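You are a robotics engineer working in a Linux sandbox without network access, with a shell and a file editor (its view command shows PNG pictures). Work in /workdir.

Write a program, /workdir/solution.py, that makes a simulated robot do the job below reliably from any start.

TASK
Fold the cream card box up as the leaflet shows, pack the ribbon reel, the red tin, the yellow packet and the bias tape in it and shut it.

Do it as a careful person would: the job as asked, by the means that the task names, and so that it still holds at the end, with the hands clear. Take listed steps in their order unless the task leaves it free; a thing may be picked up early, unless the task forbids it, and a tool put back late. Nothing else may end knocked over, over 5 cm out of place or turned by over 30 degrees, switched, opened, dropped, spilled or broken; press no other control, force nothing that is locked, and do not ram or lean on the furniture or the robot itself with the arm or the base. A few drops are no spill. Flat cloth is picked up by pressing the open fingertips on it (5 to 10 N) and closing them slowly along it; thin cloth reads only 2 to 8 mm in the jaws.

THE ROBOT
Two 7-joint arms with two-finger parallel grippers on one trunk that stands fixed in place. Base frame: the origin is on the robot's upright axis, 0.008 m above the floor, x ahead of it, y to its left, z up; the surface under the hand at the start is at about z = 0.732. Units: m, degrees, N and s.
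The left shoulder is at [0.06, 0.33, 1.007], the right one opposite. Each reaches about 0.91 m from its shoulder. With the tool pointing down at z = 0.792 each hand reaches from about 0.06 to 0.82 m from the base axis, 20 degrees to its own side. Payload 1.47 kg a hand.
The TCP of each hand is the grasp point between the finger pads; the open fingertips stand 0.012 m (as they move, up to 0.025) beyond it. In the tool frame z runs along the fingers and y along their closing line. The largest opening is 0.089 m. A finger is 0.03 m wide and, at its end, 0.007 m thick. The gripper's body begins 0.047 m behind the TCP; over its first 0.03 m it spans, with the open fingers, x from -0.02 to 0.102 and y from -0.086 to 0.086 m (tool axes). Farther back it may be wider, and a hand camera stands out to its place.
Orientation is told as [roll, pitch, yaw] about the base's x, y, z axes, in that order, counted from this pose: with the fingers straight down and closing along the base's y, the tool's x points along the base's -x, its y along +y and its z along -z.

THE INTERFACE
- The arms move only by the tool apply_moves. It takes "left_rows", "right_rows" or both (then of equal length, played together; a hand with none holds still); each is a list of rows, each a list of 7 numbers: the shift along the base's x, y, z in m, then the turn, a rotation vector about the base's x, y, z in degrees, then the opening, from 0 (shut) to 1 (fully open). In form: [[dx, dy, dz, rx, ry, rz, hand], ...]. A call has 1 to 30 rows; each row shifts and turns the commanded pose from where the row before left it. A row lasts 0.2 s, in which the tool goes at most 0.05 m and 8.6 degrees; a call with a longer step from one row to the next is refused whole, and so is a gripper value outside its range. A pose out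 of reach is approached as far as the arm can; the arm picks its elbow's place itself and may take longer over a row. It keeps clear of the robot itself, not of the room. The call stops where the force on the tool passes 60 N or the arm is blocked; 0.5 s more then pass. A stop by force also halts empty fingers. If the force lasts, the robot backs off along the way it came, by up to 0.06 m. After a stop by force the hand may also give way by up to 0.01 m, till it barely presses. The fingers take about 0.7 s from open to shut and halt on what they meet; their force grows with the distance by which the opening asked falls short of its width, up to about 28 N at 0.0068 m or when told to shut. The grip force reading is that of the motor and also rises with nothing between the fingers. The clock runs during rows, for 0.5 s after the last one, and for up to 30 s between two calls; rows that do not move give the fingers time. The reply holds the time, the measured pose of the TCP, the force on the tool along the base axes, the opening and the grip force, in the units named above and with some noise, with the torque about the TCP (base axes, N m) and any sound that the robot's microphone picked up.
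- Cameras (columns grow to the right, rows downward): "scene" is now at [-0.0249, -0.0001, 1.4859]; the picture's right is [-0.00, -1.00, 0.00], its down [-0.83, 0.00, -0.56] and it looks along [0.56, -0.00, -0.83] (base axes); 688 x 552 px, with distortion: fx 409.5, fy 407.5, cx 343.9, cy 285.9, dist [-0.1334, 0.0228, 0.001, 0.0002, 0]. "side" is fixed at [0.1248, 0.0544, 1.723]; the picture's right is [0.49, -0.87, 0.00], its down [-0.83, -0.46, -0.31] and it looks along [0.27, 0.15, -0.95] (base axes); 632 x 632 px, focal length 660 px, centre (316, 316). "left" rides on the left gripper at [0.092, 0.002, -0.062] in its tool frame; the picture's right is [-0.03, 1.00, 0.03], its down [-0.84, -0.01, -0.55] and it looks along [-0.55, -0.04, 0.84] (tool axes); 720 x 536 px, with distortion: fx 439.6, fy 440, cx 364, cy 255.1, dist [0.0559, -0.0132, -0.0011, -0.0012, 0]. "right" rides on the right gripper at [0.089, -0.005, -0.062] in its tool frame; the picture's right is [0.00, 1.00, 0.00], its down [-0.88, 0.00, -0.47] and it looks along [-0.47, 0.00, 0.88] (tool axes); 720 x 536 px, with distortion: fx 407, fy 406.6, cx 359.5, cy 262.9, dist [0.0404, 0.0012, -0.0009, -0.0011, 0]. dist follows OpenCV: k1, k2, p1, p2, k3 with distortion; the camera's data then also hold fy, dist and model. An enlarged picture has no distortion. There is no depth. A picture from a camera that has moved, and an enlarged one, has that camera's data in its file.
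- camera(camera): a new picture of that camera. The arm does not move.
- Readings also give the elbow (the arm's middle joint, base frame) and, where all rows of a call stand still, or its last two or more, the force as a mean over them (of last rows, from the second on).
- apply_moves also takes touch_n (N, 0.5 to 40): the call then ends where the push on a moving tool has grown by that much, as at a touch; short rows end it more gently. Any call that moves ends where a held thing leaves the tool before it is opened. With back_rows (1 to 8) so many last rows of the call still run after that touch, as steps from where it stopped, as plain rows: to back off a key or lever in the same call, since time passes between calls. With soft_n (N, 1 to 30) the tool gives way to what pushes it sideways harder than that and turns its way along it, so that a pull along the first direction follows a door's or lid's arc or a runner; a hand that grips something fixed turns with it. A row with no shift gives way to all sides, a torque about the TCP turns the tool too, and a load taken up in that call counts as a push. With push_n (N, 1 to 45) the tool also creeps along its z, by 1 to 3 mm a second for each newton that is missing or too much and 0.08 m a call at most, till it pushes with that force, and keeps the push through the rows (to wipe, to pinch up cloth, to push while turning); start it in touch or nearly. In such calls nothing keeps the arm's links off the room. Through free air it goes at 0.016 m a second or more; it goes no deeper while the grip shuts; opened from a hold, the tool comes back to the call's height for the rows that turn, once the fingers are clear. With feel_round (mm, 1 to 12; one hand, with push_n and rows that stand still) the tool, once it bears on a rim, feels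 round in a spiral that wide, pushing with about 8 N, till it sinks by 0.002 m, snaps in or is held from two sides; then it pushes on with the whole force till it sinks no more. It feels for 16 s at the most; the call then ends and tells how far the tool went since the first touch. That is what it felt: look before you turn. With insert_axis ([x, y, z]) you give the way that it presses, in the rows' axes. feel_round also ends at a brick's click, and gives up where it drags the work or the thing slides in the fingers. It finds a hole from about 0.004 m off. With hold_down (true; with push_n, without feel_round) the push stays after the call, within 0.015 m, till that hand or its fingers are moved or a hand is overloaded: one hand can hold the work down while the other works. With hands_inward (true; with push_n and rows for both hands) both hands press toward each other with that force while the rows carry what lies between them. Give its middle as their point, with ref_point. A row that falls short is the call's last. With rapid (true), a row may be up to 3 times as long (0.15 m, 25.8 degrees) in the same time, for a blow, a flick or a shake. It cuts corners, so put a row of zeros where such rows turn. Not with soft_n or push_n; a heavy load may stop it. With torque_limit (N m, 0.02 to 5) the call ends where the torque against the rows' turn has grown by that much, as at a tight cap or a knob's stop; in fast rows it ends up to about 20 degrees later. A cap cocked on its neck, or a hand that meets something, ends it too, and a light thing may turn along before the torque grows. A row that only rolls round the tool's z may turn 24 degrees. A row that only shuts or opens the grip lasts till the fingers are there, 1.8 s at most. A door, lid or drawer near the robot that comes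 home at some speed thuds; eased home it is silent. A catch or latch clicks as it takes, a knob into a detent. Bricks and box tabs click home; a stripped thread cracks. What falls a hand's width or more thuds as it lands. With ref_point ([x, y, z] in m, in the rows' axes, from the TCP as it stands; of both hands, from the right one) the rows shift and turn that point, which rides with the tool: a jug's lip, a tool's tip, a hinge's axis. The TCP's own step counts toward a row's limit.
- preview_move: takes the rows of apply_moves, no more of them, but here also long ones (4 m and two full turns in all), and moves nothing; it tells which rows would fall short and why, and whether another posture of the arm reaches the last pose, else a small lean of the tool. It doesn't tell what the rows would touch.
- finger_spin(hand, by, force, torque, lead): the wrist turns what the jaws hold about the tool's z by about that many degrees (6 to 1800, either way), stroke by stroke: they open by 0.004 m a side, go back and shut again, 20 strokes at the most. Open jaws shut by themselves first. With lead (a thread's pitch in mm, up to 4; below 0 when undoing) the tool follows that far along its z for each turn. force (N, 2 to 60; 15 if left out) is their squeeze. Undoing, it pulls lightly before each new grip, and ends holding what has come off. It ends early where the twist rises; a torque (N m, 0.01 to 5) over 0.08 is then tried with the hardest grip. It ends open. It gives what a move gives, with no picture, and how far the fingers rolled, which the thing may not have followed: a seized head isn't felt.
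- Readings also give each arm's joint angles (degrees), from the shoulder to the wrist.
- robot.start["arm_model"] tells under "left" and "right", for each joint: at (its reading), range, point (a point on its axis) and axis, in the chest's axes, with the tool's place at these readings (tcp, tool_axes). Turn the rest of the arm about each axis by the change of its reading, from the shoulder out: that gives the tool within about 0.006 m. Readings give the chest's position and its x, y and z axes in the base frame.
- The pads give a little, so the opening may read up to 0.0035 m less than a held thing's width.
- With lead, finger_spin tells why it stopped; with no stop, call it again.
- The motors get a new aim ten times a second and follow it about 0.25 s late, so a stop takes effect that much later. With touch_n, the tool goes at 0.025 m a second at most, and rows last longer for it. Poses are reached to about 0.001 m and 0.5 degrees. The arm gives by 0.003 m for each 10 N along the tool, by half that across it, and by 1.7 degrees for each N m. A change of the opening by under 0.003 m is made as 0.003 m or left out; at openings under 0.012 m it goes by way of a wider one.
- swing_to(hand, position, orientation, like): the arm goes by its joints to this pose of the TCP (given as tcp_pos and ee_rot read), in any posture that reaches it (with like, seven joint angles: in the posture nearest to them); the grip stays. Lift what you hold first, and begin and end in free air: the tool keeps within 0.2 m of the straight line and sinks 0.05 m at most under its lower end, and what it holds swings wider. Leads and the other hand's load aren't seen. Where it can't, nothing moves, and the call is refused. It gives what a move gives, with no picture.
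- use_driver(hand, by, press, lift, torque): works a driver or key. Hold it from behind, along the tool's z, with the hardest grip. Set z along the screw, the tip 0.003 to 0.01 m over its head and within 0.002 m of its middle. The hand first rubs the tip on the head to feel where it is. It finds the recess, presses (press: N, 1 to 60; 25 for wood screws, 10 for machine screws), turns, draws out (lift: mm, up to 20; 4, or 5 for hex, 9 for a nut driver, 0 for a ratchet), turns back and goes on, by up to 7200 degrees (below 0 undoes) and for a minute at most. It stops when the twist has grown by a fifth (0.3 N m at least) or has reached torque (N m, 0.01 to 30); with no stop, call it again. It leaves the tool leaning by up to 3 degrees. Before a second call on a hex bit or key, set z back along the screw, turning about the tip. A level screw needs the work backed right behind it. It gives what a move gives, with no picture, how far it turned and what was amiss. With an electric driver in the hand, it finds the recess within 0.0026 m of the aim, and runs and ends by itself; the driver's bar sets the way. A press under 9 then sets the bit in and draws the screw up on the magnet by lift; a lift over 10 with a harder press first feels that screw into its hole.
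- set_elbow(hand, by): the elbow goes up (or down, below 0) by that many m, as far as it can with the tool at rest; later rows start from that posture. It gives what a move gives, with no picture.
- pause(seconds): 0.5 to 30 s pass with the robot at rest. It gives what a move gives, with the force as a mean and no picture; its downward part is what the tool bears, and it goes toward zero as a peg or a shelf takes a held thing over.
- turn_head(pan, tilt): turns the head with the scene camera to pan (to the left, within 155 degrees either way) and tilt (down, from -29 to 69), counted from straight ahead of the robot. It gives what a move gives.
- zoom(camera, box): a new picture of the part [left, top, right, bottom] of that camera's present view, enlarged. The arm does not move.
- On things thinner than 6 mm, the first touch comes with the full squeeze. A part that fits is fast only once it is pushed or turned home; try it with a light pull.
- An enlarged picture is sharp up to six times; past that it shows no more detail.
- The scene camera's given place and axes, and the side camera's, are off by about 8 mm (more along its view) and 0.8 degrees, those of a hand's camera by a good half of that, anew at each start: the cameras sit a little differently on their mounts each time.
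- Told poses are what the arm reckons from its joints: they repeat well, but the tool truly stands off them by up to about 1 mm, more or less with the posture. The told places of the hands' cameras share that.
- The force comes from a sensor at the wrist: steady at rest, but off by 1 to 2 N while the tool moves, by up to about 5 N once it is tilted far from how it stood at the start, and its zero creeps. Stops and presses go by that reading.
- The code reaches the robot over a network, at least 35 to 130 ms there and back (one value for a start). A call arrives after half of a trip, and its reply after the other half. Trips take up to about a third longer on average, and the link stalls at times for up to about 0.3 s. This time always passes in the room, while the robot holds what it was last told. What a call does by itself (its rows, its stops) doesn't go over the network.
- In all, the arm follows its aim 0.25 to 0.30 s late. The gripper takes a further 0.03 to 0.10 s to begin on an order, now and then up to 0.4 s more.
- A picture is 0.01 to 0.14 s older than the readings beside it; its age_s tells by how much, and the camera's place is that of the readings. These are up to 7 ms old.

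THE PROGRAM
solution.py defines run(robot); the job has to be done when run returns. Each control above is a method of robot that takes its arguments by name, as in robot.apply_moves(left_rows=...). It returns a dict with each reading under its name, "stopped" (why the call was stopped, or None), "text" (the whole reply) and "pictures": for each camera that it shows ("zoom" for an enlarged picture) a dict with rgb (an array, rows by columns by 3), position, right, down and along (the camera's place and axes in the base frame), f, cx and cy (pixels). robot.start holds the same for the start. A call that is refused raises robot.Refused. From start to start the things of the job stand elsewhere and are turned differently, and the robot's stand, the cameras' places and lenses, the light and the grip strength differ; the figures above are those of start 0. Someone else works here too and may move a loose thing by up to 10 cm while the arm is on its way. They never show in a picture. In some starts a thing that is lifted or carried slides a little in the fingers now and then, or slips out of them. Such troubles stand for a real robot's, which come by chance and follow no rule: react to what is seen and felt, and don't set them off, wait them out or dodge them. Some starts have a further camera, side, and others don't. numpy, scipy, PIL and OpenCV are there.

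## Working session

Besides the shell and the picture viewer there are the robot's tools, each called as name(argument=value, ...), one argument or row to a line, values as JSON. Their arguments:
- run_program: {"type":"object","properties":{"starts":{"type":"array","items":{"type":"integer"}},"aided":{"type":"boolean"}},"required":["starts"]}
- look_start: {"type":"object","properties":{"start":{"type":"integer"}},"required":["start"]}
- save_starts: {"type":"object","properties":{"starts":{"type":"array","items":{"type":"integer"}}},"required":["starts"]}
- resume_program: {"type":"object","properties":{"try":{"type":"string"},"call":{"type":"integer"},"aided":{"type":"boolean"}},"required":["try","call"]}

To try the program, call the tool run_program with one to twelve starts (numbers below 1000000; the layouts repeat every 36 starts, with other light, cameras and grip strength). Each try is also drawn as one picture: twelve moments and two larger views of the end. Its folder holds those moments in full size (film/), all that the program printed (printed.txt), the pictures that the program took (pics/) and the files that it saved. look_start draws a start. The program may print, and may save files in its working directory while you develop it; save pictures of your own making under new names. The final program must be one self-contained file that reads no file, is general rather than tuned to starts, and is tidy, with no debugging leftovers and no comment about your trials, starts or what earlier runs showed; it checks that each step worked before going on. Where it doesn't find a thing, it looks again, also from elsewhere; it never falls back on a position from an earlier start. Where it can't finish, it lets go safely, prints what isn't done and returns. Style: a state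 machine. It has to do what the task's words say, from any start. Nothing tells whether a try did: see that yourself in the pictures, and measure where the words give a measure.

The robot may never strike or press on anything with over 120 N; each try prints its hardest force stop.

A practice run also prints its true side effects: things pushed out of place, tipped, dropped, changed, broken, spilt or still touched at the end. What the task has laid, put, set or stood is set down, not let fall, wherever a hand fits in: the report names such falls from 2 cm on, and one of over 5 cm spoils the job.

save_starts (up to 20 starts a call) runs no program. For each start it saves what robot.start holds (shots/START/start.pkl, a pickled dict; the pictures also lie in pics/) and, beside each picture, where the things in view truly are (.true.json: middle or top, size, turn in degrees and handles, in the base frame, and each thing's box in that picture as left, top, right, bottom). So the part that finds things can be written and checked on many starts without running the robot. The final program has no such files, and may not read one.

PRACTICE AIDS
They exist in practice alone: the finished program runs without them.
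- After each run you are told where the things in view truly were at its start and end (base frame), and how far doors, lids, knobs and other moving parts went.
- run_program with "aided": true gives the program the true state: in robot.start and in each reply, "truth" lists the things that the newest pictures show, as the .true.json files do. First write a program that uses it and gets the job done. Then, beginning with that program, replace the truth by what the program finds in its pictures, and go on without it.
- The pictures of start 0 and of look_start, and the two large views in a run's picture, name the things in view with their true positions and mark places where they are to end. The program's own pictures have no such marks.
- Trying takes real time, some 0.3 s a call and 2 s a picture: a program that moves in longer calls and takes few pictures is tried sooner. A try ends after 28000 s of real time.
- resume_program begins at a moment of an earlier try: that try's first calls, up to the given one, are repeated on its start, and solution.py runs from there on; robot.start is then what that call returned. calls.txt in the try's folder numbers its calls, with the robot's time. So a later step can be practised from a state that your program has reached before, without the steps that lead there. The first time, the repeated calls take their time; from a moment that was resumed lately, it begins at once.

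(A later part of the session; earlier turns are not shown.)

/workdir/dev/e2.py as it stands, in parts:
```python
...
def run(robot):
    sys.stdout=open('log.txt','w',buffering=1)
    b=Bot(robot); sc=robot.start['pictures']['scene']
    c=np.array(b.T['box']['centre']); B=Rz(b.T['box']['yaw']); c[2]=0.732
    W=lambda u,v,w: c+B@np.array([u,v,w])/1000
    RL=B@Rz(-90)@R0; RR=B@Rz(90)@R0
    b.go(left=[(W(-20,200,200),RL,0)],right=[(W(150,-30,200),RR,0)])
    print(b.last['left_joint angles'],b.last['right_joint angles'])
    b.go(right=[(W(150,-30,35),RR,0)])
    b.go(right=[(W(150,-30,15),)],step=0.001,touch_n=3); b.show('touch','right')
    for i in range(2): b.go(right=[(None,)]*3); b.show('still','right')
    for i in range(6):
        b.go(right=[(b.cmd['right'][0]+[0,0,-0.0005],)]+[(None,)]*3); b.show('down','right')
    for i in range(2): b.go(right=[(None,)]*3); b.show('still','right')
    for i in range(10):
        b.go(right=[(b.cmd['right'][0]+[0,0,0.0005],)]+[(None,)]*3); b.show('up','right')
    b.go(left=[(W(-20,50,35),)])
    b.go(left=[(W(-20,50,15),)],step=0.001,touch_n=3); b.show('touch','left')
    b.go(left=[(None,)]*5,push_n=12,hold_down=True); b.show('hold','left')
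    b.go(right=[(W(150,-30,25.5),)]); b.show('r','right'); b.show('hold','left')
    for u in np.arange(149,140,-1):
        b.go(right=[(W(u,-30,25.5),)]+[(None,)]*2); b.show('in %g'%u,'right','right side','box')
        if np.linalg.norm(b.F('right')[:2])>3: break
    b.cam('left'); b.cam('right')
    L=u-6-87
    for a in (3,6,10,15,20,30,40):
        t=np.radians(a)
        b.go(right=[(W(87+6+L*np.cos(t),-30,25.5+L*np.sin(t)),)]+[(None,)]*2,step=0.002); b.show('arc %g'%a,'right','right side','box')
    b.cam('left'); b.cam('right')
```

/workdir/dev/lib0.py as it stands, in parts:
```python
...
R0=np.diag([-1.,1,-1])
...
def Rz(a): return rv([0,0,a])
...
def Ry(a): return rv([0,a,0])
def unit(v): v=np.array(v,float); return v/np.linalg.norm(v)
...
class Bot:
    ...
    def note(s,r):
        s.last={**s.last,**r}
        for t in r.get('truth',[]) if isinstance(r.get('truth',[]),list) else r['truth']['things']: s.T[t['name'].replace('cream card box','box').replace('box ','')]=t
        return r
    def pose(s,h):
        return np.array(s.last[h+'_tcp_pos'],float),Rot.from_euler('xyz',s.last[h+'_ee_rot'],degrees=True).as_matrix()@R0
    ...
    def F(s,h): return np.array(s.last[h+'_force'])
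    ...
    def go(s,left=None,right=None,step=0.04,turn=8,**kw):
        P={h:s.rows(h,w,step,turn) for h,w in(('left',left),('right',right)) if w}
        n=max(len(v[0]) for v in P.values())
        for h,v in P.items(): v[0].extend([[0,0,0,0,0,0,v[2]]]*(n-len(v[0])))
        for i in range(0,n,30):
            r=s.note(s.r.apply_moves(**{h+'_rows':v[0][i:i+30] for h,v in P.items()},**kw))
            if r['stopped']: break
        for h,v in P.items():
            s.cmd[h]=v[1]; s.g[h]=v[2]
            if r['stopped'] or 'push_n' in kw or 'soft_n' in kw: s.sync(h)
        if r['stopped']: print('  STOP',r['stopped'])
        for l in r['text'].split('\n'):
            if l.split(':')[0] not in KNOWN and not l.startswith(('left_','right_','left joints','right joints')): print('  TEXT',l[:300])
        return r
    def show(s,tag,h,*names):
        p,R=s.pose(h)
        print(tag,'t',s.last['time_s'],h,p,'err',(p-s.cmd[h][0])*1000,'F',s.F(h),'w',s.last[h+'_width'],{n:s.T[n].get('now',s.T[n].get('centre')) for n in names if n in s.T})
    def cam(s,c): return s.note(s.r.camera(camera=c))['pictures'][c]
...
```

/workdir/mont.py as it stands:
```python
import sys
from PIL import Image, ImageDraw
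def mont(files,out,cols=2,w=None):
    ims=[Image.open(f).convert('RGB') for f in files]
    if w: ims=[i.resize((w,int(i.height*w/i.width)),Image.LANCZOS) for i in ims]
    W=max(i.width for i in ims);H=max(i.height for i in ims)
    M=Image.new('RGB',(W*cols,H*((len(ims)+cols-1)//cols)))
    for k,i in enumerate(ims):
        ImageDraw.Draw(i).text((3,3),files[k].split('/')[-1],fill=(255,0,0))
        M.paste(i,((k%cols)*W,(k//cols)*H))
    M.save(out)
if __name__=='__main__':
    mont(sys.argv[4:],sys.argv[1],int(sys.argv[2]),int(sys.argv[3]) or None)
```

```bash
cd /workdir; cat $(ls -d runs/* | tail -1)/log.txt
```

```text
  TEXT left hand out of reach, approached as far as the arm can: row 8 (row 8: joint 2, 7 at its end (1 is at the shoulder); short by 0.007 m and 3.0 degrees)
[110.9, -115.7, -40.9, 135.5, -73.0, 141.9, -175.3] [1.9, 58.6, 79.3, 68.3, -57.0, 92.6, -175.4]
touch t 8.8 right [0.5291 0.092  0.7761] err [ -48.804  -124.5116   29.1   ] F [0.  0.3 0.5] w 0.0 {}
still t 10.0 right [0.5292 0.092  0.7764] err [ -48.704  -124.5116   29.4   ] F [-0.2  0.1  0.5] w 0.0 {}
still t 11.3 right [0.5292 0.092  0.7763] err [ -48.704  -124.5116   29.3   ] F [-0.1  0.1  0.5] w 0.0 {}
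down t 12.8 right [0.5292 0.092  0.7763] err [ -48.704  -124.5116   29.8   ] F [0.  0.1 0.5] w 0.0 {}
down t 14.3 right [0.5293 0.0918 0.7754] err [ -48.604  -124.7116   29.4   ] F [0.  0.2 0.5] w 0.0 {}
down t 15.7 right [0.5293 0.0918 0.7754] err [ -48.604  -124.7116   29.9   ] F [0.  0.1 0.5] w 0.0 {}
down t 17.2 right [0.5291 0.0919 0.7744] err [ -48.804  -124.6116   29.4   ] F [-0.2  0.   0.5] w 0.0 {}
down t 18.7 right [0.5291 0.0919 0.7744] err [ -48.804  -124.6116   29.9   ] F [-0.1  0.   0.4] w 0.0 {}
down t 20.1 right [0.5292 0.0917 0.7733] err [ -48.704  -124.8116   29.3   ] F [-0.2  0.2  0.3] w 0.0 {}
still t 21.4 right [0.5292 0.0917 0.7733] err [ -48.704  -124.8116   29.3   ] F [-0.3  0.1  0.4] w 0.0 {}
still t 22.7 right [0.5292 0.0917 0.7733] err [ -48.704  -124.8116   29.3   ] F [-0.2  0.1  0.3] w 0.0 {}
up t 24.2 right [0.5292 0.0918 0.7733] err [ -48.704  -124.7116   28.8   ] F [-0.3 -0.1  0.4] w 0.0 {}
up t 25.6 right [0.5294 0.0919 0.7745] err [ -48.504  -124.6116   29.5   ] F [-0.2 -0.1  0.2] w 0.0 {}
up t 27.1 right [0.5294 0.0919 0.7745] err [ -48.504  -124.6116   29.    ] F [-0.1 -0.1  0.2] w 0.0 {}
up t 28.6 right [0.5292 0.0917 0.7755] err [ -48.704  -124.8116   29.5   ] F [-0.2  0.   0.1] w 0.0 {}
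up t 30.1 right [0.5292 0.0917 0.7755] err [ -48.704  -124.8116   29.    ] F [-0.2 -0.1  0. ] w 0.0 {}
up t 31.5 right [0.5291 0.0919 0.7763] err [ -48.804  -124.6116   29.3   ] F [-0.3  0.   0. ] w 0.0 {}
up t 33.0 right [0.5291 0.0919 0.7763] err [ -48.804  -124.6116   28.8   ] F [-0.4  0.  -0.1] w 0.0 {}
up t 34.5 right [0.5292 0.0919 0.7773] err [ -48.704  -124.6116   29.3   ] F [-0.1  0.  -0.1] w 0.0 {}
up t 36.0 right [0.5292 0.0919 0.7773] err [ -48.704  -124.6116   28.8   ] F [-0.1  0.  -0.1] w 0.0 {}
up t 37.5 right [0.5292 0.0918 0.7783] err [ -48.704  -124.7116   29.3   ] F [-0.5  0.1 -0.1] w 0.0 {}
touch t 44.0 left [0.4144 0.2281 0.7664] err [ 20.135  -28.1195  19.4   ] F [ 0.2 -0.2  0.1] w 0.0 {}
hold t 45.7 left [0.4152 0.2281 0.7592] err [0. 0. 0.] F [-2.8  2.5 12. ] w 0.0 {}
r t 46.6 right [0.5288 0.0916 0.7868] err [ -49.104  -124.9116   29.3   ] F [-0.4  0.   0.1] w 0.0 {}
hold t 46.6 left [0.4153 0.2281 0.7592] err [0.1 0.  0. ] F [-2.6  2.1 12.1] w 0.0 {}
in 149 t 47.9 right [0.5277 0.0914 0.7872] err [ -49.2297 -124.8866   29.7   ] F [-0.3  0.   0.1] w 0.0 {'right side': 0.0, 'box': [0.426, 0.212, 0.734]}
in 148 t 49.1 right [0.5263 0.0916 0.7873] err [ -49.6553 -124.4617   29.8   ] F [-0.2  0.2  0.1] w 0.0 {'right side': 0.0, 'box': [0.426, 0.212, 0.734]}
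in 147 t 50.4 right [0.5263 0.0916 0.7872] err [ -48.6809 -124.2367   29.7   ] F [-0.2  0.1  0.3] w 0.0 {'right side': 0.0, 'box': [0.426, 0.212, 0.734]}
in 146 t 51.7 right [0.5248 0.0902 0.7872] err [ -49.2066 -125.4118   29.7   ] F [-0.4  0.1  0.2] w 0.0 {'right side': 0.0, 'box': [0.426, 0.212, 0.734]}
in 145 t 53.0 right [0.5234 0.0905 0.7874] err [ -49.6322 -124.8868   29.9   ] F [-0.2  0.1  0.2] w 0.0 {'right side': 0.0, 'box': [0.426, 0.212, 0.734]}
in 144 t 54.2 right [0.523  0.0904 0.7873] err [ -49.0578 -124.7618   29.8   ] F [-0.3  0.1  0. ] w 0.0 {'right side': 0.0, 'box': [0.426, 0.212, 0.734]}
in 143 t 55.5 right [0.5221 0.0905 0.7876] err [ -48.9835 -124.4369   30.1   ] F [-0.2  0.   0.3] w 0.0 {'right side': 0.0, 'box': [0.426, 0.212, 0.734]}
in 142 t 56.8 right [0.5208 0.0903 0.7874] err [ -49.3091 -124.4119   29.9   ] F [-0.1  0.2  0. ] w 0.0 {'right side': 0.0, 'box': [0.426, 0.212, 0.734]}
in 141 t 58.1 right [0.5197 0.0893 0.7862] err [ -49.4347 -125.187    28.7   ] F [ 0.  -0.1  0.1] w 0.0 {'right side': 0.0, 'box': [0.426, 0.212, 0.734]}
arc 3 t 59.8 right [0.5196 0.09   0.7896] err [ -49.4706 -124.4722   29.5879] F [-0.3 -0.1  0. ] w 0.0 {'right side': 0.0, 'box': [0.426, 0.212, 0.734]}
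arc 6 t 61.3 right [0.5193 0.0902 0.7917] err [ -49.5785 -124.2278   29.1826] F [-0.4 -0.2 -0.1] w 0.0 {'right side': 0.0, 'box': [0.426, 0.212, 0.734]}
arc 10 t 62.8 right [0.519  0.0901 0.7952] err [ -49.4242 -124.223    29.3649] F [-0.3  0.1 -0.2] w 0.0 {'right side': 0.0, 'box': [0.426, 0.212, 0.734]}
arc 15 t 64.5 right [0.5185 0.089  0.7994] err [ -49.0411 -125.1191   29.4767] F [-0.2  0.1 -0.1] w 0.0 {'right side': 0.0, 'box': [0.426, 0.212, 0.734]}
arc 20 t 66.2 right [0.5172 0.0888 0.8038] err [ -49.1141 -125.0358   29.883 ] F [-0.1  0.  -0.1] w 0.0 {'right side': 0.0, 'box': [0.426, 0.212, 0.734]}
arc 30 t 68.2 right [0.5137 0.0881 0.8111] err [ -49.1688 -124.9404   29.6   ] F [-0.2 -0.1  0. ] w 0.0 {'right side': 0.0, 'box': [0.426, 0.212, 0.734]}
arc 40 t 70.3 right [0.5092 0.0873 0.8182] err [ -48.9927 -124.6608   29.8462] F [-0.1  0.1 -0.2] w 0.0 {'right side': 0.0, 'box': [0.426, 0.212, 0.734]}
```

```bash
cd /workdir; cat >> dev/lib0.py <<'E'
def axrot(a,t):
    K=np.array([[0,-a[2],a[1]],[a[2],0,-a[0]],[-a[1],a[0],0]]); return np.eye(3)+np.sin(t)*K+(1-np.cos(t))*K@K
class Arm:
    def __init__(s,start,h):
        m=start['arm_model'][h]; C=np.array(start['chest axes']).T; o=np.array(start['chest position'])
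        s.at=np.array(m['at']); s.rng=np.array(m['range']); s.pt=np.array(m['point'])@C.T+o
        s.ax=np.array([unit(a) for a in m['axis']])@C.T; s.tcp=C@m['tcp']+o; s.R=C@np.array(m['tool_axes']).T; s.h=h; s.sg=1 if h=='right' else -1
    def fk(s,q):
        R=np.eye(3); t=np.zeros(3); P=[];A=[]
        for a,p,d in zip(s.ax,s.pt,np.radians(q-s.at)):
            P.append(R@p+t); A.append(R@a); M=axrot(a,d); t=t+R@(p-M@p); R=R@M
        return R@s.tcp+t,R@s.R,np.array(P),np.array(A)
    def ik(s,p,R,q,n=60,pull=0.1):
        q=np.array(q,float)
        for i in range(n):
            x,M,P,A=s.fk(q); e=np.r_[p-x,0.3*Rot.from_matrix(R@M.T).as_rotvec()]
            J=np.vstack([np.cross(A,x-P).T,0.3*A.T]); Ji=J.T@np.linalg.inv(J@J.T+1e-4*np.eye(6))
            z=np.zeros(7); z[2]=-q[2]; 
            d=np.degrees(Ji@e)+(pull*(z-Ji@J@z) if i<n-5 else 0)
            q=np.clip(q+d*min(1,20/max(1e-9,abs(d).max())),s.rng[:,0]+2,s.rng[:,1]-2)
        return q,np.linalg.norm(e)
    def best(s,p,R):
        d=p-0.25*R[:,2]-s.pt[0]; a=s.sg*np.degrees(np.arctan2(d[1],d[0]))
        S=[s.ik(p,R,[a,10,0,100,0,70,j]) for j in(-120,0,120)]
        return min(S,key=lambda v:v[1]*1e4+abs(v[0][2])+abs(v[0][4])+0.2*abs(v[0][6]))
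def swing(b,h,p,R):
    q,e=Arm(b.r.start if 'arm_model' in b.r.start else START,h).best(p,R)
    r=b.note(b.r.swing_to(hand=h,position=list(map(float,p)),orientation=list(map(float,Rot.from_matrix(R@R0).as_euler('xyz',degrees=True))),like=list(map(float,q))))
    print('swing',h,q.round(),round(e,4),r[h+'_joint angles'],r['stopped']); b.cmd[h]=(np.array(p),R)
E
python3 - <<'E'
import sys; sys.path.insert(0,'/workdir/dev')
from lib0 import *
d=pickle.load(open('/workdir/shots/0/start.pkl','rb'))
for h,q in(('left',[54.4, -86.3, -40.2, 121.7, -54.6, 127.7, -169.7]),('right',[88.4, -48.9, -67.4, 150.2, 73.5, 35.4, -175.5])):
    A=Arm(d,h); x,M,P,_=A.fk(np.array(q)); print(x,Rot.from_matrix(M@R0).as_euler('xyz',degrees=True))
    x,M,P,Ax=A.fk(np.zeros(7)); print(x,M,np.c_[P,Ax],sep='\n')
    for y in(-90,0,90,180): print(y,A.best(np.array([0.45,0.1,0.76]),Rz(y)@R0))
E
cd /workdir; python3 - <<'E'
s=open('dev/e2.py').read()
s=s.replace("    b.go(left=[(W(-20,200,200),RL,0)],right=[(W(150,-30,200),RR,0)])","    swing(b,'left',W(-20,200,200),RL); swing(b,'right',W(50,-200,200),RR)\n    b.go(left=[(W(-20,50,100),RL,0)],right=[(W(150,-30,100),RR,0)])")
open('dev/e2.py','w').write(s)
E
cat dev/lib0.py dev/e2.py > solution.py
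```

```text
[0.2447 0.5899 1.0652] [-0.1416 -0.2015 -0.094 ]
[-0.041   0.3301  1.8893]
[[-1.     -0.0005  0.0001]
 [ 0.0005 -1.      0.0001]
 [ 0.0001  0.0001  1.    ]]
[[ 0.06    0.33    1.007   0.      0.     -1.    ]
 [ 0.06    0.33    1.007   0.0004  1.      0.    ]
 [ 0.06    0.33    1.3    -0.0001 -0.     -1.    ]
 [ 0.1125  0.33    1.3     0.0004  1.     -0.0001]
 [ 0.035   0.33    1.6425 -0.0002 -0.     -1.    ]
 [ 0.035   0.33    1.6425  0.0005  1.     -0.0001]
 [-0.041   0.3301  1.7395 -0.0001 -0.0001 -1.    ]]
-90 (array([ 30.5171,  18.4374,  -0.005 , 132.4497,  -0.0018,  29.1078, 120.5346]), np.float64(4.140637592500859e-16))
0 (array([  30.2644,   18.4375,    0.2271,  132.4499,   -0.1528,   29.1078, -149.3658]), np.float64(6.982299839084869e-16))
90 (array([ 29.9959,  18.427 ,   0.4843, 132.4674,  -0.32  ,  29.1014, -59.2442]), np.float64(1.3299976342636496e-15))
180 (array([ 30.76  ,  18.4266,  -0.2376, 132.4673,   0.1494,  29.1012,  30.4249]), np.float64(7.682718993407398e-16))
[ 0.3998 -0.0503  1.0496] [85.3861 45.5574 -6.5739]
[-0.0412 -0.3301  1.8894]
[[-1.     -0.0004 -0.0001]
 [ 0.0004 -1.     -0.0001]
 [-0.0001 -0.0001  1.    ]]
[[ 0.0598 -0.33    1.007   0.      0.      1.    ]
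 [ 0.0598 -0.33    1.007   0.0005  1.      0.    ]
 [ 0.0597 -0.33    1.3    -0.0001 -0.      1.    ]
 [ 0.1122 -0.33    1.3     0.0004  1.      0.    ]
 [ 0.0347 -0.3301  1.6425 -0.0001 -0.0001  1.    ]
 [ 0.0347 -0.3301  1.6425  0.0004  1.      0.0001]
 [-0.0413 -0.33    1.7396 -0.0001 -0.0001  1.    ]]
-90 (array([ 47.3386,  36.9531,   0.5319, 101.0726,  -0.4804,  41.9807, -41.9084]), np.float64(4.543411305279328e-16))
0 (array([  47.6748,   36.9349,    0.1524,  101.1026,   -0.1395,   41.9668, -132.1287]), np.float64(1.7064478233673427e-16))
90 (array([ 47.9926,  36.9355,  -0.2176, 101.102 ,   0.1929,  41.9671, 137.6461]), np.float64(4.946906657557733e-16))
180 (array([ 48.3945,  36.9544,  -0.6707, 101.0716,   0.6002,  41.9815,  47.3832]), np.float64(1.658961237526546e-16))
```

run_program(
  starts=[0],
  aided=true,
)

```text
start 0: the program ran to its end; ended at 79 s after 49 calls; force stops 0; side effects: notions box is still touched; picture: runs/007_start0/film.png
truly, at the start (base frame, m): cream card box middle [0.425, 0.212, 0.734], turned 13.0 degrees; ribbon reel middle [0.315, 0.028, 0.741], turned 18.0 degrees; cream card box inside top [0.425, 0.214, 0.735], turned 13.0 degrees; red tin middle [0.535, -0.102, 0.741], turned 76.0 degrees; yellow packet middle [0.322, -0.1, 0.741], turned 95.0 degrees; bias tape middle [0.414, -0.05, 0.741], turned 48.0 degrees; cream card box back wall middle [0.401, 0.318, 0.734], turned to -0.0 degrees (shut 90.0, open 0.0); cream card box right back ear middle [0.512, 0.342, 0.734], turned to 0.0 degrees (shut 90.0, open 0.0); cream card box right side middle [0.536, 0.237, 0.734], turned to -0.0 degrees (shut 90.0, open 0.0); cream card box inner wall middle [0.462, 0.049, 0.734], turned to -0.0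 degrees (shut 90.0, open 0.0); cream card box lid middle [0.378, 0.418, 0.734], turned to 0.0 degrees (shut 90.0, open 0.0); cream card box left back ear middle [0.291, 0.292, 0.734], turned to 0.0 degrees (shut 90.0, open 0.0); cream card box right lid wing middle [0.478, 0.444, 0.734], turned to 0.0 degrees (shut 90.0, open 0.0); cream card box left side middle [0.315, 0.187, 0.734], turned to -0.0 degrees (shut 90.0, open 0.0); cream card box wall top middle [0.456, 0.077, 0.734], turned to -0.0 degrees (shut 90.0, open 0.0); cream card box front wall middle [0.449, 0.107, 0.734], turned to -0.0 degrees (shut 90.0, open 0.0)
truly, at the end (base frame, m): cream card box middle [0.427, 0.212, 0.734], turned 13.0 degrees; ribbon reel middle [0.315, 0.028, 0.741], turned 18.0 degrees; cream card box inside top [0.426, 0.213, 0.735], turned 13.0 degrees; red tin middle [0.535, -0.102, 0.741], turned 76.0 degrees; yellow packet middle [0.322, -0.1, 0.741], turned 95.0 degrees; bias tape middle [0.414, -0.05, 0.741], turned 48.0 degrees; cream card box back wall middle [0.403, 0.317, 0.734], turned to 0.0 degrees (shut 90.0, open 0.0); cream card box right front ear middle [0.561, 0.132, 0.734], turned to 0.0 degrees (shut 90.0, open 0.0); cream card box right side middle [0.537, 0.237, 0.734], turned to 0.0 degrees (shut 90.0, open 0.0); cream card box left side middle [0.316, 0.187, 0.734], turned to 0.0 degrees (shut 90.0, open 0.0); cream card box left back ear middle [0.293, 0.292, 0.734], turned to 0.0 degrees (shut 90.0, open 0.0); cream card box front wall middle [0.45, 0.106, 0.734], turned to -0.0 degrees (shut 90.0, open 0.0); cream card box right back ear middle [0.513, 0.341, 0.734], turned to 0.0 degrees (shut 90.0, open 0.0); cream card box wall top middle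 [0.457, 0.077, 0.734], turned to -0.0 degrees (shut 90.0, open 0.0); cream card box lid middle [0.38, 0.418, 0.734], turned to -0.0 degrees (shut 90.0, open 0.0); cream card box inner wall middle [0.463, 0.048, 0.734], turned to -0.0 degrees (shut 90.0, open 0.0)
truly, parts that move: cream card box back wall turns from 90 (shut) to 0 (open) degrees: -0 at the start, -0 to -0 on the way, 0 at the end; cream card box right back ear turns from 90 (shut) to 0 (open) degrees: 0 at the start, 0 to 0 on the way, 0 at the end; cream card box right side turns from 90 (shut) to 0 (open) degrees: -0 at the start, -0 to -0 on the way, 0 at the end; cream card box inner wall turns from 90 (shut) to 0 (open) degrees: -0 at the start, -0 to -0 on the way, -0 at the end; cream card box lid turns from 90 (shut) to 0 (open) degrees: 0 at the start, 0 to 0 on the way, -0 at the end; cream card box left back ear turns from 90 (shut) to 0 (open) degrees: 0 at the start, 0 to 0 on the way, 0 at the end; cream card box right lid wing turns from 90 (shut) to 0 (open) degrees: 0 at the start, 0 to 0 on the way, 0 at the end; cream card box left side turns from 90 (shut) to 0 (open) degrees: -0 at the start, -0 to -0 on the way, 0 at the end
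```

```bash
cd /workdir; cat $(ls -d runs/* | tail -1)/log.txt
```

```text
swing left [-13. -30.  -0. 151.  -0.  59.  90.] 0.0 [-14.0, -30.1, 0.4, 150.7, 0.2, 59.3, 89.1] None
swing right [ 38.  23.   0.  92.  -0.  65. 115.] 0.0 [38.8, 23.3, -1.0, 92.0, 0.3, 64.8, 115.0] None
  TEXT right hand out of reach, approached as far as the arm can: row 5 (row 5: the arm is stretched; short by 0.006 m and 0.0 degrees)
[-4.8, -11.2, 18.0, 153.3, 5.6, 37.5, 111.3] [45.0, 72.7, 1.2, 21.3, -1.2, 86.1, 122.4]
touch t 19.7 right [0.5662 0.1798 0.7662] err [-11.704  -36.7116  19.2   ] F [-0.3  0.2  0.4] w 0.0 {}
still t 20.9 right [0.5662 0.1798 0.7663] err [-11.704  -36.7116  19.3   ] F [-0.3  0.1  0.2] w 0.0 {}
still t 22.2 right [0.5662 0.1798 0.7663] err [-11.704  -36.7116  19.3   ] F [-0.2  0.1  0.2] w 0.0 {}
down t 23.7 right [0.5662 0.1799 0.7657] err [-11.704  -36.6116  19.2   ] F [-0.1  0.2  0.5] w 0.0 {}
down t 25.1 right [0.5662 0.18   0.7658] err [-11.704  -36.5116  19.8   ] F [-0.1  0.1  0.5] w 0.0 {}
down t 26.6 right [0.5663 0.1799 0.7647] err [-11.604  -36.6116  19.2   ] F [0.  0.1 0.3] w 0.0 {}
down t 28.1 right [0.5663 0.1798 0.7647] err [-11.604  -36.7116  19.7   ] F [0.  0.1 0.3] w 0.0 {}
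down t 29.6 right [0.5663 0.1799 0.7636] err [-11.604  -36.6116  19.1   ] F [-0.1  0.3  0.2] w 0.0 {}
down t 31.0 right [0.5663 0.1799 0.7636] err [-11.604  -36.6116  19.6   ] F [0.  0.1 0.3] w 0.0 {}
still t 32.3 right [0.5663 0.1799 0.7636] err [-11.604  -36.6116  19.6   ] F [0.  0.2 0.3] w 0.0 {}
still t 33.6 right [0.5663 0.1799 0.7636] err [-11.604  -36.6116  19.6   ] F [0.1 0.3 0.3] w 0.0 {}
up t 35.0 right [0.5663 0.1799 0.7636] err [-11.604  -36.6116  19.1   ] F [-0.1  0.1  0.4] w 0.0 {}
up t 36.5 right [0.5663 0.1799 0.7636] err [-11.604  -36.6116  18.6   ] F [-0.1  0.2  0.1] w 0.0 {}
up t 38.0 right [0.5664 0.1798 0.7647] err [-11.504  -36.7116  19.2   ] F [-0.2  0.1  0.2] w 0.0 {}
up t 39.5 right [0.5664 0.1798 0.7647] err [-11.504  -36.7116  18.7   ] F [-0.1  0.1  0.2] w 0.0 {}
up t 41.0 right [0.5663 0.1799 0.7659] err [-11.604  -36.6116  19.4   ] F [-0.2  0.   0.1] w 0.0 {}
up t 42.4 right [0.5663 0.1799 0.7659] err [-11.604  -36.6116  18.9   ] F [-0.1 -0.1  0.1] w 0.0 {}
up t 43.9 right [0.5663 0.1798 0.7666] err [-11.604  -36.7116  19.1   ] F [-0.3  0.1 -0.1] w 0.0 {}
up t 45.4 right [0.5663 0.1798 0.7666] err [-11.604  -36.7116  18.6   ] F [-0.2  0.  -0.1] w 0.0 {}
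up t 46.9 right [0.5662 0.18   0.7679] err [-11.704  -36.5116  19.4   ] F [-0.3 -0.1  0. ] w 0.0 {}
up t 48.3 right [0.5662 0.18   0.7678] err [-11.704  -36.5116  18.8   ] F [-0.4 -0.1  0. ] w 0.0 {}
  STOP stopped in row 10 (left hand): the force on the tool changed by as much as was asked; the commanded pose now lies on the row's line, as far along as the tool got
  TEXT stopped in row 10 (left hand): the force on the tool changed by as much as was asked; the commanded pose now lies on the row's line, as far along as the tool got
touch t 52.0 left [0.3944 0.2564 0.7592] err [0. 0. 0.] F [ 0.6 -0.4  0.5] w 0.0 {}
hold t 53.6 left [0.3954 0.2559 0.7592] err [0. 0. 0.] F [-2.1  0.5 10.8] w 0.0 {}
r t 54.5 right [0.566  0.1797 0.7757] err [-11.904  -36.8116  18.2   ] F [-0.4  0.1 -0.3] w 0.0 {}
hold t 54.5 left [0.3954 0.2559 0.7592] err [0. 0. 0.] F [-2.9  1.  12.9] w 0.0 {}
in 149 t 55.8 right [0.5648 0.1796 0.7761] err [-12.1297 -36.6866  18.6   ] F [-0.2  0.   0. ] w 0.0 {'right side': 0.0, 'box': [0.426, 0.212, 0.734]}
in 148 t 57.1 right [0.5634 0.1796 0.7764] err [-12.5553 -36.4617  18.9   ] F [-0.4 -0.1  0.3] w 0.0 {'right side': 0.0, 'box': [0.426, 0.212, 0.734]}
in 147 t 58.4 right [0.5635 0.1796 0.7765] err [-11.4809 -36.2367  19.    ] F [-0.2 -0.1  0.2] w 0.0 {'right side': 0.0, 'box': [0.426, 0.212, 0.734]}
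in 146 t 59.6 right [0.5621 0.1794 0.7763] err [-11.9066 -36.2118  18.8   ] F [-0.3  0.   0.2] w 0.0 {'right side': 0.0, 'box': [0.426, 0.212, 0.734]}
in 145 t 60.9 right [0.5611 0.179  0.7766] err [-11.9322 -36.3868  19.1   ] F [-0.3 -0.1 -0.1] w 0.0 {'right side': 0.0, 'box': [0.426, 0.212, 0.734]}
in 144 t 62.2 right [0.5598 0.1784 0.7762] err [-12.2578 -36.7618  18.7   ] F [-0.4 -0.1  0.1] w 0.0 {'right side': 0.0, 'box': [0.426, 0.212, 0.734]}
in 143 t 63.5 right [0.5585 0.1788 0.7765] err [-12.5835 -36.1369  19.    ] F [-0.2  0.   0. ] w 0.0 {'right side': 0.0, 'box': [0.426, 0.212, 0.734]}
in 142 t 64.7 right [0.5586 0.1788 0.7764] err [-11.5091 -35.9119  18.9   ] F [-0.2 -0.2  0. ] w 0.0 {'right side': 0.0, 'box': [0.426, 0.212, 0.734]}
in 141 t 66.0 right [0.5575 0.1784 0.7765] err [-11.6347 -36.087   19.    ] F [-0.5  0.  -0.1] w 0.0 {'right side': 0.0, 'box': [0.427, 0.212, 0.734]}
arc 3 t 67.8 right [0.5571 0.1783 0.779 ] err [-11.9706 -36.1722  18.9879] F [-0.3  0.  -0.1] w 0.0 {'right side': 0.0, 'box': [0.427, 0.212, 0.734]}
arc 6 t 69.3 right [0.557  0.1784 0.7813] err [-11.8785 -36.0278  18.7826] F [-0.4  0.2 -0.1] w 0.0 {'right side': 0.0, 'box': [0.427, 0.212, 0.734]}
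arc 10 t 70.8 right [0.5567 0.1781 0.7847] err [-11.7242 -36.223   18.8649] F [-0.1 -0.3  0. ] w 0.0 {'right side': 0.0, 'box': [0.427, 0.212, 0.734]}
arc 15 t 72.5 right [0.556  0.1776 0.7892] err [-11.5411 -36.5191  19.2767] F [-0.2 -0.1  0.1] w 0.0 {'right side': 0.0, 'box': [0.427, 0.212, 0.734]}
arc 20 t 74.2 right [0.5544 0.1773 0.7936] err [-11.9141 -36.5358  19.683 ] F [-0.1  0.   0. ] w 0.0 {'right side': 0.0, 'box': [0.427, 0.212, 0.734]}
arc 30 t 76.2 right [0.5508 0.1762 0.8004] err [-12.0688 -36.8404  18.9   ] F [-0.1 -0.2  0.1] w 0.0 {'right side': 0.0, 'box': [0.427, 0.212, 0.734]}
arc 40 t 78.3 right [0.5463 0.1753 0.8075] err [-11.8927 -36.6608  19.1462] F [-0.2 -0.1  0.1] w 0.0 {'right side': 0.0, 'box': [0.427, 0.212, 0.734]}
```

```bash
cd /workdir; python3 - <<'E'
s=open('dev/lib0.py').read()
s=s.replace("if r['stopped'] or 'push_n' in kw","if r['stopped'] or 'out of reach' in r['text'] or 'push_n' in kw")
s=s.replace("        if r['stopped']: print('  STOP',r['stopped'])\n","").replace("l[:300]","l[:150]")
open('dev/lib0.py','w').write(s)
E
cat > dev/e2.py <<'E'
import sys
def run(robot):
    sys.stdout=open('log.txt','w',buffering=1)
    b=Bot(robot); sc=robot.start['pictures']['scene']
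    c=np.array(b.T['box']['centre']); B=Rz(b.T['box']['yaw']); c[2]=0.732
    W=lambda u,v,w: c+B@np.array([u,v,w])/1000
    RL=B@Rz(-90)@R0; RR=B@Rz(90)@R0
    swing(b,'left',W(-20,200,200),RL); swing(b,'right',W(50,-200,200),RR)
    b.go(right=[(W(-20,-50,100),RR,0),(W(-20,-50,35),)],left=[(W(150,30,100),RL,0),(W(150,30,35),)])
    b.go(left=[(W(150,30,15),)],step=0.001,touch_n=3); b.show('touch','left')
    for i in range(1): b.go(left=[(None,)]*3); b.show('still','left')
    for i in range(3):
        b.go(left=[(b.cmd['left'][0]+[0,0,-0.001],)]+[(None,)]*3); b.show('down','left')
    for i in range(1): b.go(left=[(None,)]*3); b.show('still','left')
    for i in range(5):
        b.go(left=[(b.cmd['left'][0]+[0,0,0.001],)]+[(None,)]*3); b.show('up','left')
    b.go(right=[(W(-20,-50,15),)],step=0.001,touch_n=3); b.show('touch','right')
    b.go(right=[(b.cmd['right'][0]+[0,0,-0.003],)]+[(None,)]*3); b.show('hold','right')
    b.go(left=[(W(150,30,30),),(W(150,30,25),)]); b.show('r','left'); b.show('hold','right')
    for u in np.arange(149,140,-1):
        b.go(left=[(W(u,30,25),)]+[(None,)]*2); b.show('in %g'%u,'left','right side','box')
        if np.linalg.norm(b.F('left')[:2])>3: break
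    b.cam('left'); b.cam('right')
    L=u-6-87
    for a in (3,6,10,15,20,30,40):
        t=np.radians(a)
        b.go(left=[(W(87+6+L*np.cos(t),30,25+L*np.sin(t)),)]+[(None,)]*2,step=0.002); b.show('arc %g'%a,'left','right side','box')
    b.cam('left'); b.cam('right')
E
cat dev/lib0.py dev/e2.py > solution.py
```

```text
(no output)
```

run_program(
  starts=[0],
  aided=true,
)

```text
start 0: the program ran to its end; ended at 61 s after 37 calls; force stops 0; side effects: notions box is still touched; picture: runs/008_start0/film.png
truly, at the start (base frame, m): cream card box middle [0.425, 0.212, 0.734], turned 13.0 degrees; ribbon reel middle [0.315, 0.028, 0.741], turned 18.0 degrees; cream card box inside top [0.425, 0.214, 0.735], turned 13.0 degrees; red tin middle [0.535, -0.102, 0.741], turned 76.0 degrees; yellow packet middle [0.322, -0.1, 0.741], turned 95.0 degrees; bias tape middle [0.414, -0.05, 0.741], turned 48.0 degrees; cream card box back wall middle [0.401, 0.318, 0.734], turned to -0.0 degrees (shut 90.0, open 0.0); cream card box right back ear middle [0.512, 0.342, 0.734], turned to 0.0 degrees (shut 90.0, open 0.0); cream card box right side middle [0.536, 0.237, 0.734], turned to -0.0 degrees (shut 90.0, open 0.0); cream card box inner wall middle [0.462, 0.049, 0.734], turned to -0.0 degrees (shut 90.0, open 0.0); cream card box lid middle [0.378, 0.418, 0.734], turned to 0.0 degrees (shut 90.0, open 0.0); cream card box left back ear middle [0.291, 0.292, 0.734], turned to 0.0 degrees (shut 90.0, open 0.0); cream card box right lid wing middle [0.478, 0.444, 0.734], turned to 0.0 degrees (shut 90.0, open 0.0); cream card box left side middle [0.315, 0.187, 0.734], turned to -0.0 degrees (shut 90.0, open 0.0); cream card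 box wall top middle [0.456, 0.077, 0.734], turned to -0.0 degrees (shut 90.0, open 0.0); cream card box front wall middle [0.449, 0.107, 0.734], turned to -0.0 degrees (shut 90.0, open 0.0)
truly, at the end (base frame, m): cream card box middle [0.426, 0.213, 0.734], turned 13.0 degrees; ribbon reel middle [0.315, 0.028, 0.741], turned 18.0 degrees; cream card box inside top [0.425, 0.215, 0.735], turned 13.0 degrees; red tin middle [0.535, -0.102, 0.741], turned 76.0 degrees; yellow packet middle [0.322, -0.1, 0.741], turned 95.0 degrees; bias tape middle [0.414, -0.05, 0.741], turned 48.0 degrees; cream card box right side middle [0.536, 0.238, 0.734], turned to -0.0 degrees (shut 90.0, open 0.0); cream card box front wall middle [0.45, 0.107, 0.734], turned to 0.0 degrees (shut 90.0, open 0.0); cream card box wall top middle [0.456, 0.078, 0.734], turned to -0.0 degrees (shut 90.0, open 0.0); cream card box right back ear middle [0.512, 0.343, 0.734], turned to 0.0 degrees (shut 90.0, open 0.0); cream card box left side middle [0.315, 0.188, 0.734], turned to 0.0 degrees (shut 90.0, open 0.0); cream card box left front ear middle [0.339, 0.083, 0.734], turned to 0.0 degrees (shut 90.0, open 0.0); cream card box inner wall middle [0.463, 0.05, 0.734], turned to -0.0 degrees (shut 90.0, open 0.0); cream card box right front ear middle [0.56, 0.133, 0.734], turned to 0.0 degrees (shut 90.0, open 0.0); cream card box back wall middle [0.401, 0.319, 0.734], turned to -0.0 degrees (shut 90.0, open 0.0); cream card box left back ear middle [0.291, 0.293, 0.734], turned to 0.0 degrees (shut 90.0, open 0.0)
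truly, parts that move: cream card box back wall turns from 90 (shut) to 0 (open) degrees: -0 at the start, -0 to -0 on the way, -0 at the end; cream card box right back ear turns from 90 (shut) to 0 (open) degrees: 0 at the start, 0 to 0 on the way, 0 at the end; cream card box right side turns from 90 (shut) to 0 (open) degrees: -0 at the start, -0 to 0.2 on the way, -0 at the end; cream card box inner wall turns from 90 (shut) to 0 (open) degrees: -0 at the start, -0 to -0 on the way, -0 at the end; cream card box lid turns from 90 (shut) to 0 (open) degrees: 0 at the start, 0 to 0 on the way, 0 at the end; cream card box left back ear turns from 90 (shut) to 0 (open) degrees: 0 at the start, 0 to 0 on the way, 0 at the end; cream card box right lid wing turns from 90 (shut) to 0 (open) degrees: 0 at the start, 0 to 0 on the way, 0 at the end; cream card box left side turns from 90 (shut) to 0 (open) degrees: -0 at the start, -0 to -0 on the way, 0 at the end
```

```bash
cd /workdir; D=$(ls -d runs/* | tail -1); cat $D/log.txt; python3 mont.py m.png 2 0 $(ls $D/pics/*.png | tail -4)
```

```text
swing left [-13. -30.  -0. 151.  -0.  59.  90.] 0.0 [-14.0, -30.1, 0.4, 150.7, 0.2, 59.3, 89.1] None
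swing right [ 38.  23.   0.  92.  -0.  65. 115.] 0.0 [38.8, 23.3, -1.0, 92.0, 0.3, 64.8, 115.0] None
  TEXT stopped in row 13 (left hand): the force on the tool changed by as much as was asked; the commanded pose now lies on the row's line, as far along as t
touch t 17.4 left [0.5643 0.2747 0.7563] err [0. 0. 0.] F [0.4 0.2 0.2] w 0.0 {}
still t 18.7 left [0.5643 0.2747 0.7563] err [0. 0. 0.] F [0.1 0.1 0.1] w 0.0 {}
down t 20.2 left [0.5644 0.2747 0.7563] err [0.1 0.  1. ] F [-0.4  0.1  2.6] w 0.0 {}
down t 21.6 left [0.5644 0.2747 0.7563] err [0.1 0.  2. ] F [-1.6  0.3  4.8] w 0.0 {}
down t 23.1 left [0.5644 0.2747 0.7563] err [0.1 0.  3. ] F [-2.6  0.5  6.8] w 0.0 {}
still t 24.4 left [0.5644 0.2747 0.7563] err [0.1 0.  3. ] F [-2.7  0.2  6.9] w 0.0 {}
up t 25.9 left [0.5644 0.2747 0.7563] err [0.1 0.  2. ] F [-1.7  0.3  4.9] w 0.0 {}
up t 27.3 left [0.5644 0.2747 0.7563] err [0.1 0.  1. ] F [-0.7  0.   2.9] w 0.0 {}
up t 28.8 left [0.5644 0.2747 0.7563] err [0.1 0.  0. ] F [0.2 0.  0.5] w 0.0 {}
up t 30.3 left [0.5645 0.2746 0.7573] err [ 0.2 -0.1  0. ] F [ 0.1 -0.3  0.2] w 0.0 {}
up t 31.7 left [0.5645 0.2746 0.7584] err [ 0.2 -0.1  0.1] F [ 0.6 -0.1  0.3] w 0.0 {}
  TEXT stopped in row 11 (right hand): the force on the tool changed by as much as was asked; the commanded pose now lies on the row's line, as far along as 
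touch t 34.5 right [0.4168 0.1589 0.759 ] err [0. 0. 0.] F [-0.1  0.1  0.5] w 0.0 {}
hold t 36.0 right [0.4172 0.1594 0.7589] err [0.4 0.5 2.9] F [-1.2 -1.4  5. ] w 0.0 {}
r t 37.1 left [0.5644 0.2745 0.7577] err [-0.007  -0.4738  0.7   ] F [ 0.6 -0.1  0.5] w 0.0 {}
hold t 37.1 right [0.4172 0.1594 0.7589] err [0.4 0.5 2.9] F [-1.1 -1.2  4.8] w 0.0 {}
in 149 t 38.4 left [0.5633 0.2744 0.7576] err [-0.1326 -0.3488  0.6   ] F [ 0.6 -0.1  0.3] w 0.0 {'right side': 0.0, 'box': [0.426, 0.213, 0.734]}
in 148 t 39.6 left [0.5621 0.2746 0.7567] err [-0.3582  0.0761 -0.3   ] F [ 0.3 -0.2  0.5] w 0.0 {'right side': 0.0, 'box': [0.426, 0.213, 0.734]}
in 147 t 40.9 left [0.5612 0.2745 0.7569] err [-0.2839  0.2011 -0.1   ] F [0.3 0.1 0.5] w 0.0 {'right side': 0.0, 'box': [0.426, 0.213, 0.734]}
in 146 t 42.2 left [0.5607 0.2746 0.7572] err [0.1905 0.526  0.2   ] F [1.7 0.5 0.7] w 0.0 {'right side': 0.2, 'box': [0.426, 0.213, 0.734]}
in 145 t 43.4 left [0.5604 0.2745 0.7576] err [0.8649 0.651  0.6   ] F [0.9 0.3 1.8] w 0.0 {'right side': -0.0, 'box': [0.426, 0.213, 0.734]}
in 144 t 44.7 left [0.5597 0.274  0.7586] err [1.1392 0.3759 1.6   ] F [1.8 0.5 3.6] w 0.0 {'right side': -0.0, 'box': [0.426, 0.213, 0.734]}
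in 143 t 46.0 left [0.5591 0.274  0.7586] err [1.5136 0.6009 1.6   ] F [2.6 0.5 3.7] w 0.0 {'right side': -0.0, 'box': [0.426, 0.213, 0.734]}
in 142 t 47.3 left [0.5578 0.2734 0.7589] err [1.188  0.2258 1.9   ] F [2.3 0.7 3. ] w 0.0 {'right side': -0.0, 'box': [0.426, 0.213, 0.734]}
in 141 t 48.5 left [0.5566 0.2735 0.759 ] err [0.9624 0.5508 2.    ] F [2.6 0.5 3.7] w 0.0 {'right side': -0.0, 'box': [0.426, 0.213, 0.734]}
arc 3 t 50.3 left [0.5549 0.2735 0.7591] err [-0.6736  0.5656 -0.4121] F [-0.2 -0.4  0.7] w 0.0 {'right side': -0.0, 'box': [0.426, 0.213, 0.734]}
arc 6 t 51.7 left [0.5556 0.2734 0.7623] err [0.2186 0.51   0.2826] F [ 0.4 -0.4  0.3] w 0.0 {'right side': -0.0, 'box': [0.426, 0.213, 0.734]}
arc 10 t 53.2 left [0.5546 0.2733 0.7659] err [-0.3271  0.5148  0.5649] F [ 0.1 -0.4  0.1] w 0.0 {'right side': -0.0, 'box': [0.426, 0.213, 0.734]}
arc 15 t 54.9 left [0.5543 0.2726 0.7697] err [0.256  0.0187 0.2767] F [ 0.1 -0.5  0.1] w 0.0 {'right side': -0.0, 'box': [0.426, 0.213, 0.734]}
arc 20 t 56.6 left [0.5531 0.2727 0.774 ] err [0.2829 0.402  0.583 ] F [-0.1  0.1  0.2] w 0.0 {'right side': -0.0, 'box': [0.426, 0.213, 0.734]}
arc 30 t 58.6 left [0.5493 0.2718 0.7815] err [-0.0717  0.2974  0.5   ] F [0.4 0.2 0. ] w 0.0 {'right side': -0.0, 'box': [0.426, 0.213, 0.734]}
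arc 40 t 60.7 left [0.5449 0.2708 0.7887] err [0.2044 0.377  0.8462] F [-0.1 -0.1  0.2] w 0.0 {'right side': -0.0, 'box': [0.426, 0.213, 0.734]}
```

View /workdir/m.png

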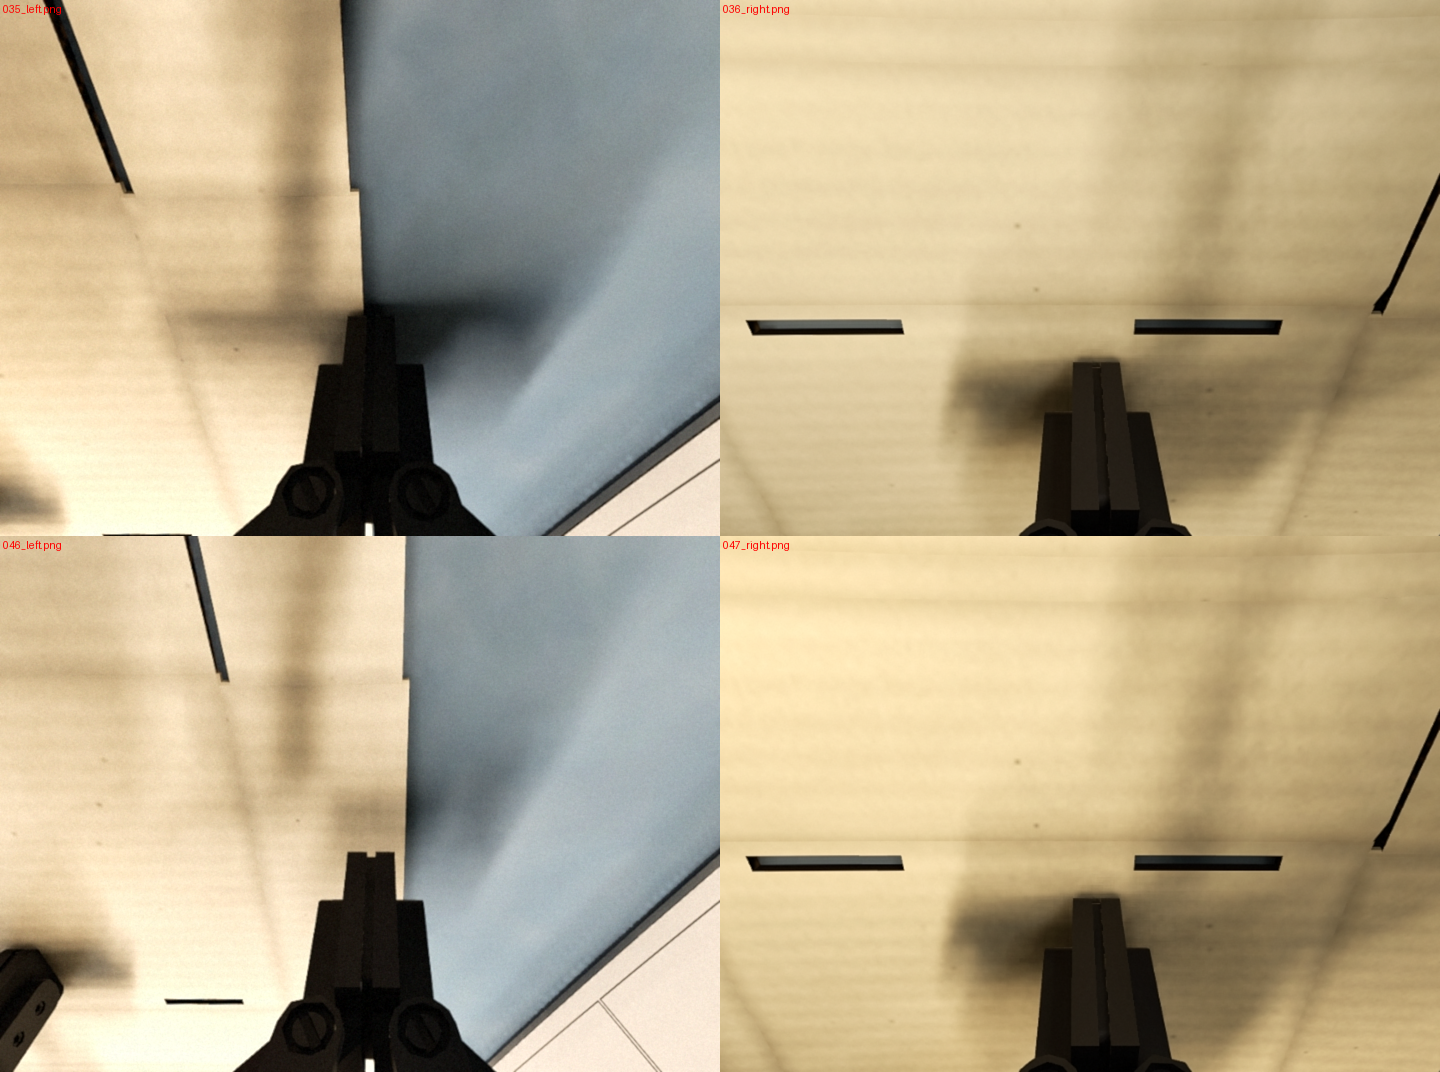

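```bash
cd /workdir; cat > dev/e3.py <<'E'
import sys
def run(robot):
    sys.stdout=open('log.txt','w',buffering=1)
    b=Bot(robot); sc=robot.start['pictures']['scene']
    c=np.array(b.T['box']['centre']); B=Rz(b.T['box']['yaw']); c[2]=0.732
    W=lambda u,v,w: c+B@np.array([u,v,w])/1000
    RL=B@Ry(5)@Rz(-90)@R0; RR=B@Rz(90)@R0
    def tip(u,w,R=RL): return (W(u,30,w)-R@[0,0.0445,0.012],R,1)
    def sh(t): 
        p,R=b.pose('left'); print(t,(B.T@(p+R@[0,0.0445,0.012]-c)*1000).round(1),'F',(B.T@b.F('left')).round(1),'FR',(B.T@b.F('right')).round(1),b.last['left_width'],[b.T.get(n,{}).get('now') for n in('right side','right front ear','right back ear')],b.T['box']['centre'],b.T['box']['tilt'])
    swing(b,'left',W(-20,200,200),RL); swing(b,'right',W(50,-200,200),RR)
    b.go(right=[(W(0,-55,100),RR,0),(W(0,-55,35),)],left=[tip(144,80),tip(144,8)])
    b.go(left=[tip(144,-5)],step=0.001,touch_n=3); sh('touch')
    p,R=b.pose('left'); w0=(p+R@[0,0.0445,0.012]-c)[2]*1000
    b.go(right=[(W(0,-55,15),)],step=0.001,touch_n=3)
    b.go(right=[(b.cmd['right'][0]+[0,0,-0.006],)]+[(None,)]*3); sh('hold')
    b.go(left=[tip(144,w0+0.3)])
    for u in np.arange(142,130,-1):
        b.go(left=[tip(u,w0+0.3)]+[(None,)]*2); sh('in %g'%u)
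        if np.linalg.norm(b.F('left')[:2])>3: break
    b.cam('left')
    L=u-87
    for a in (3,6,10,15,20,30,40,50,60):
        t=np.radians(a)
        b.go(left=[tip(87+L*np.cos(t),w0+L*np.sin(t)*(1-a/200))]+[(None,)]*2,step=0.002); sh('arc %g'%a)
    b.cam('left'); b.cam('scene')
E
cat dev/lib0.py dev/e3.py > solution.py
```

```text
(no output)
```

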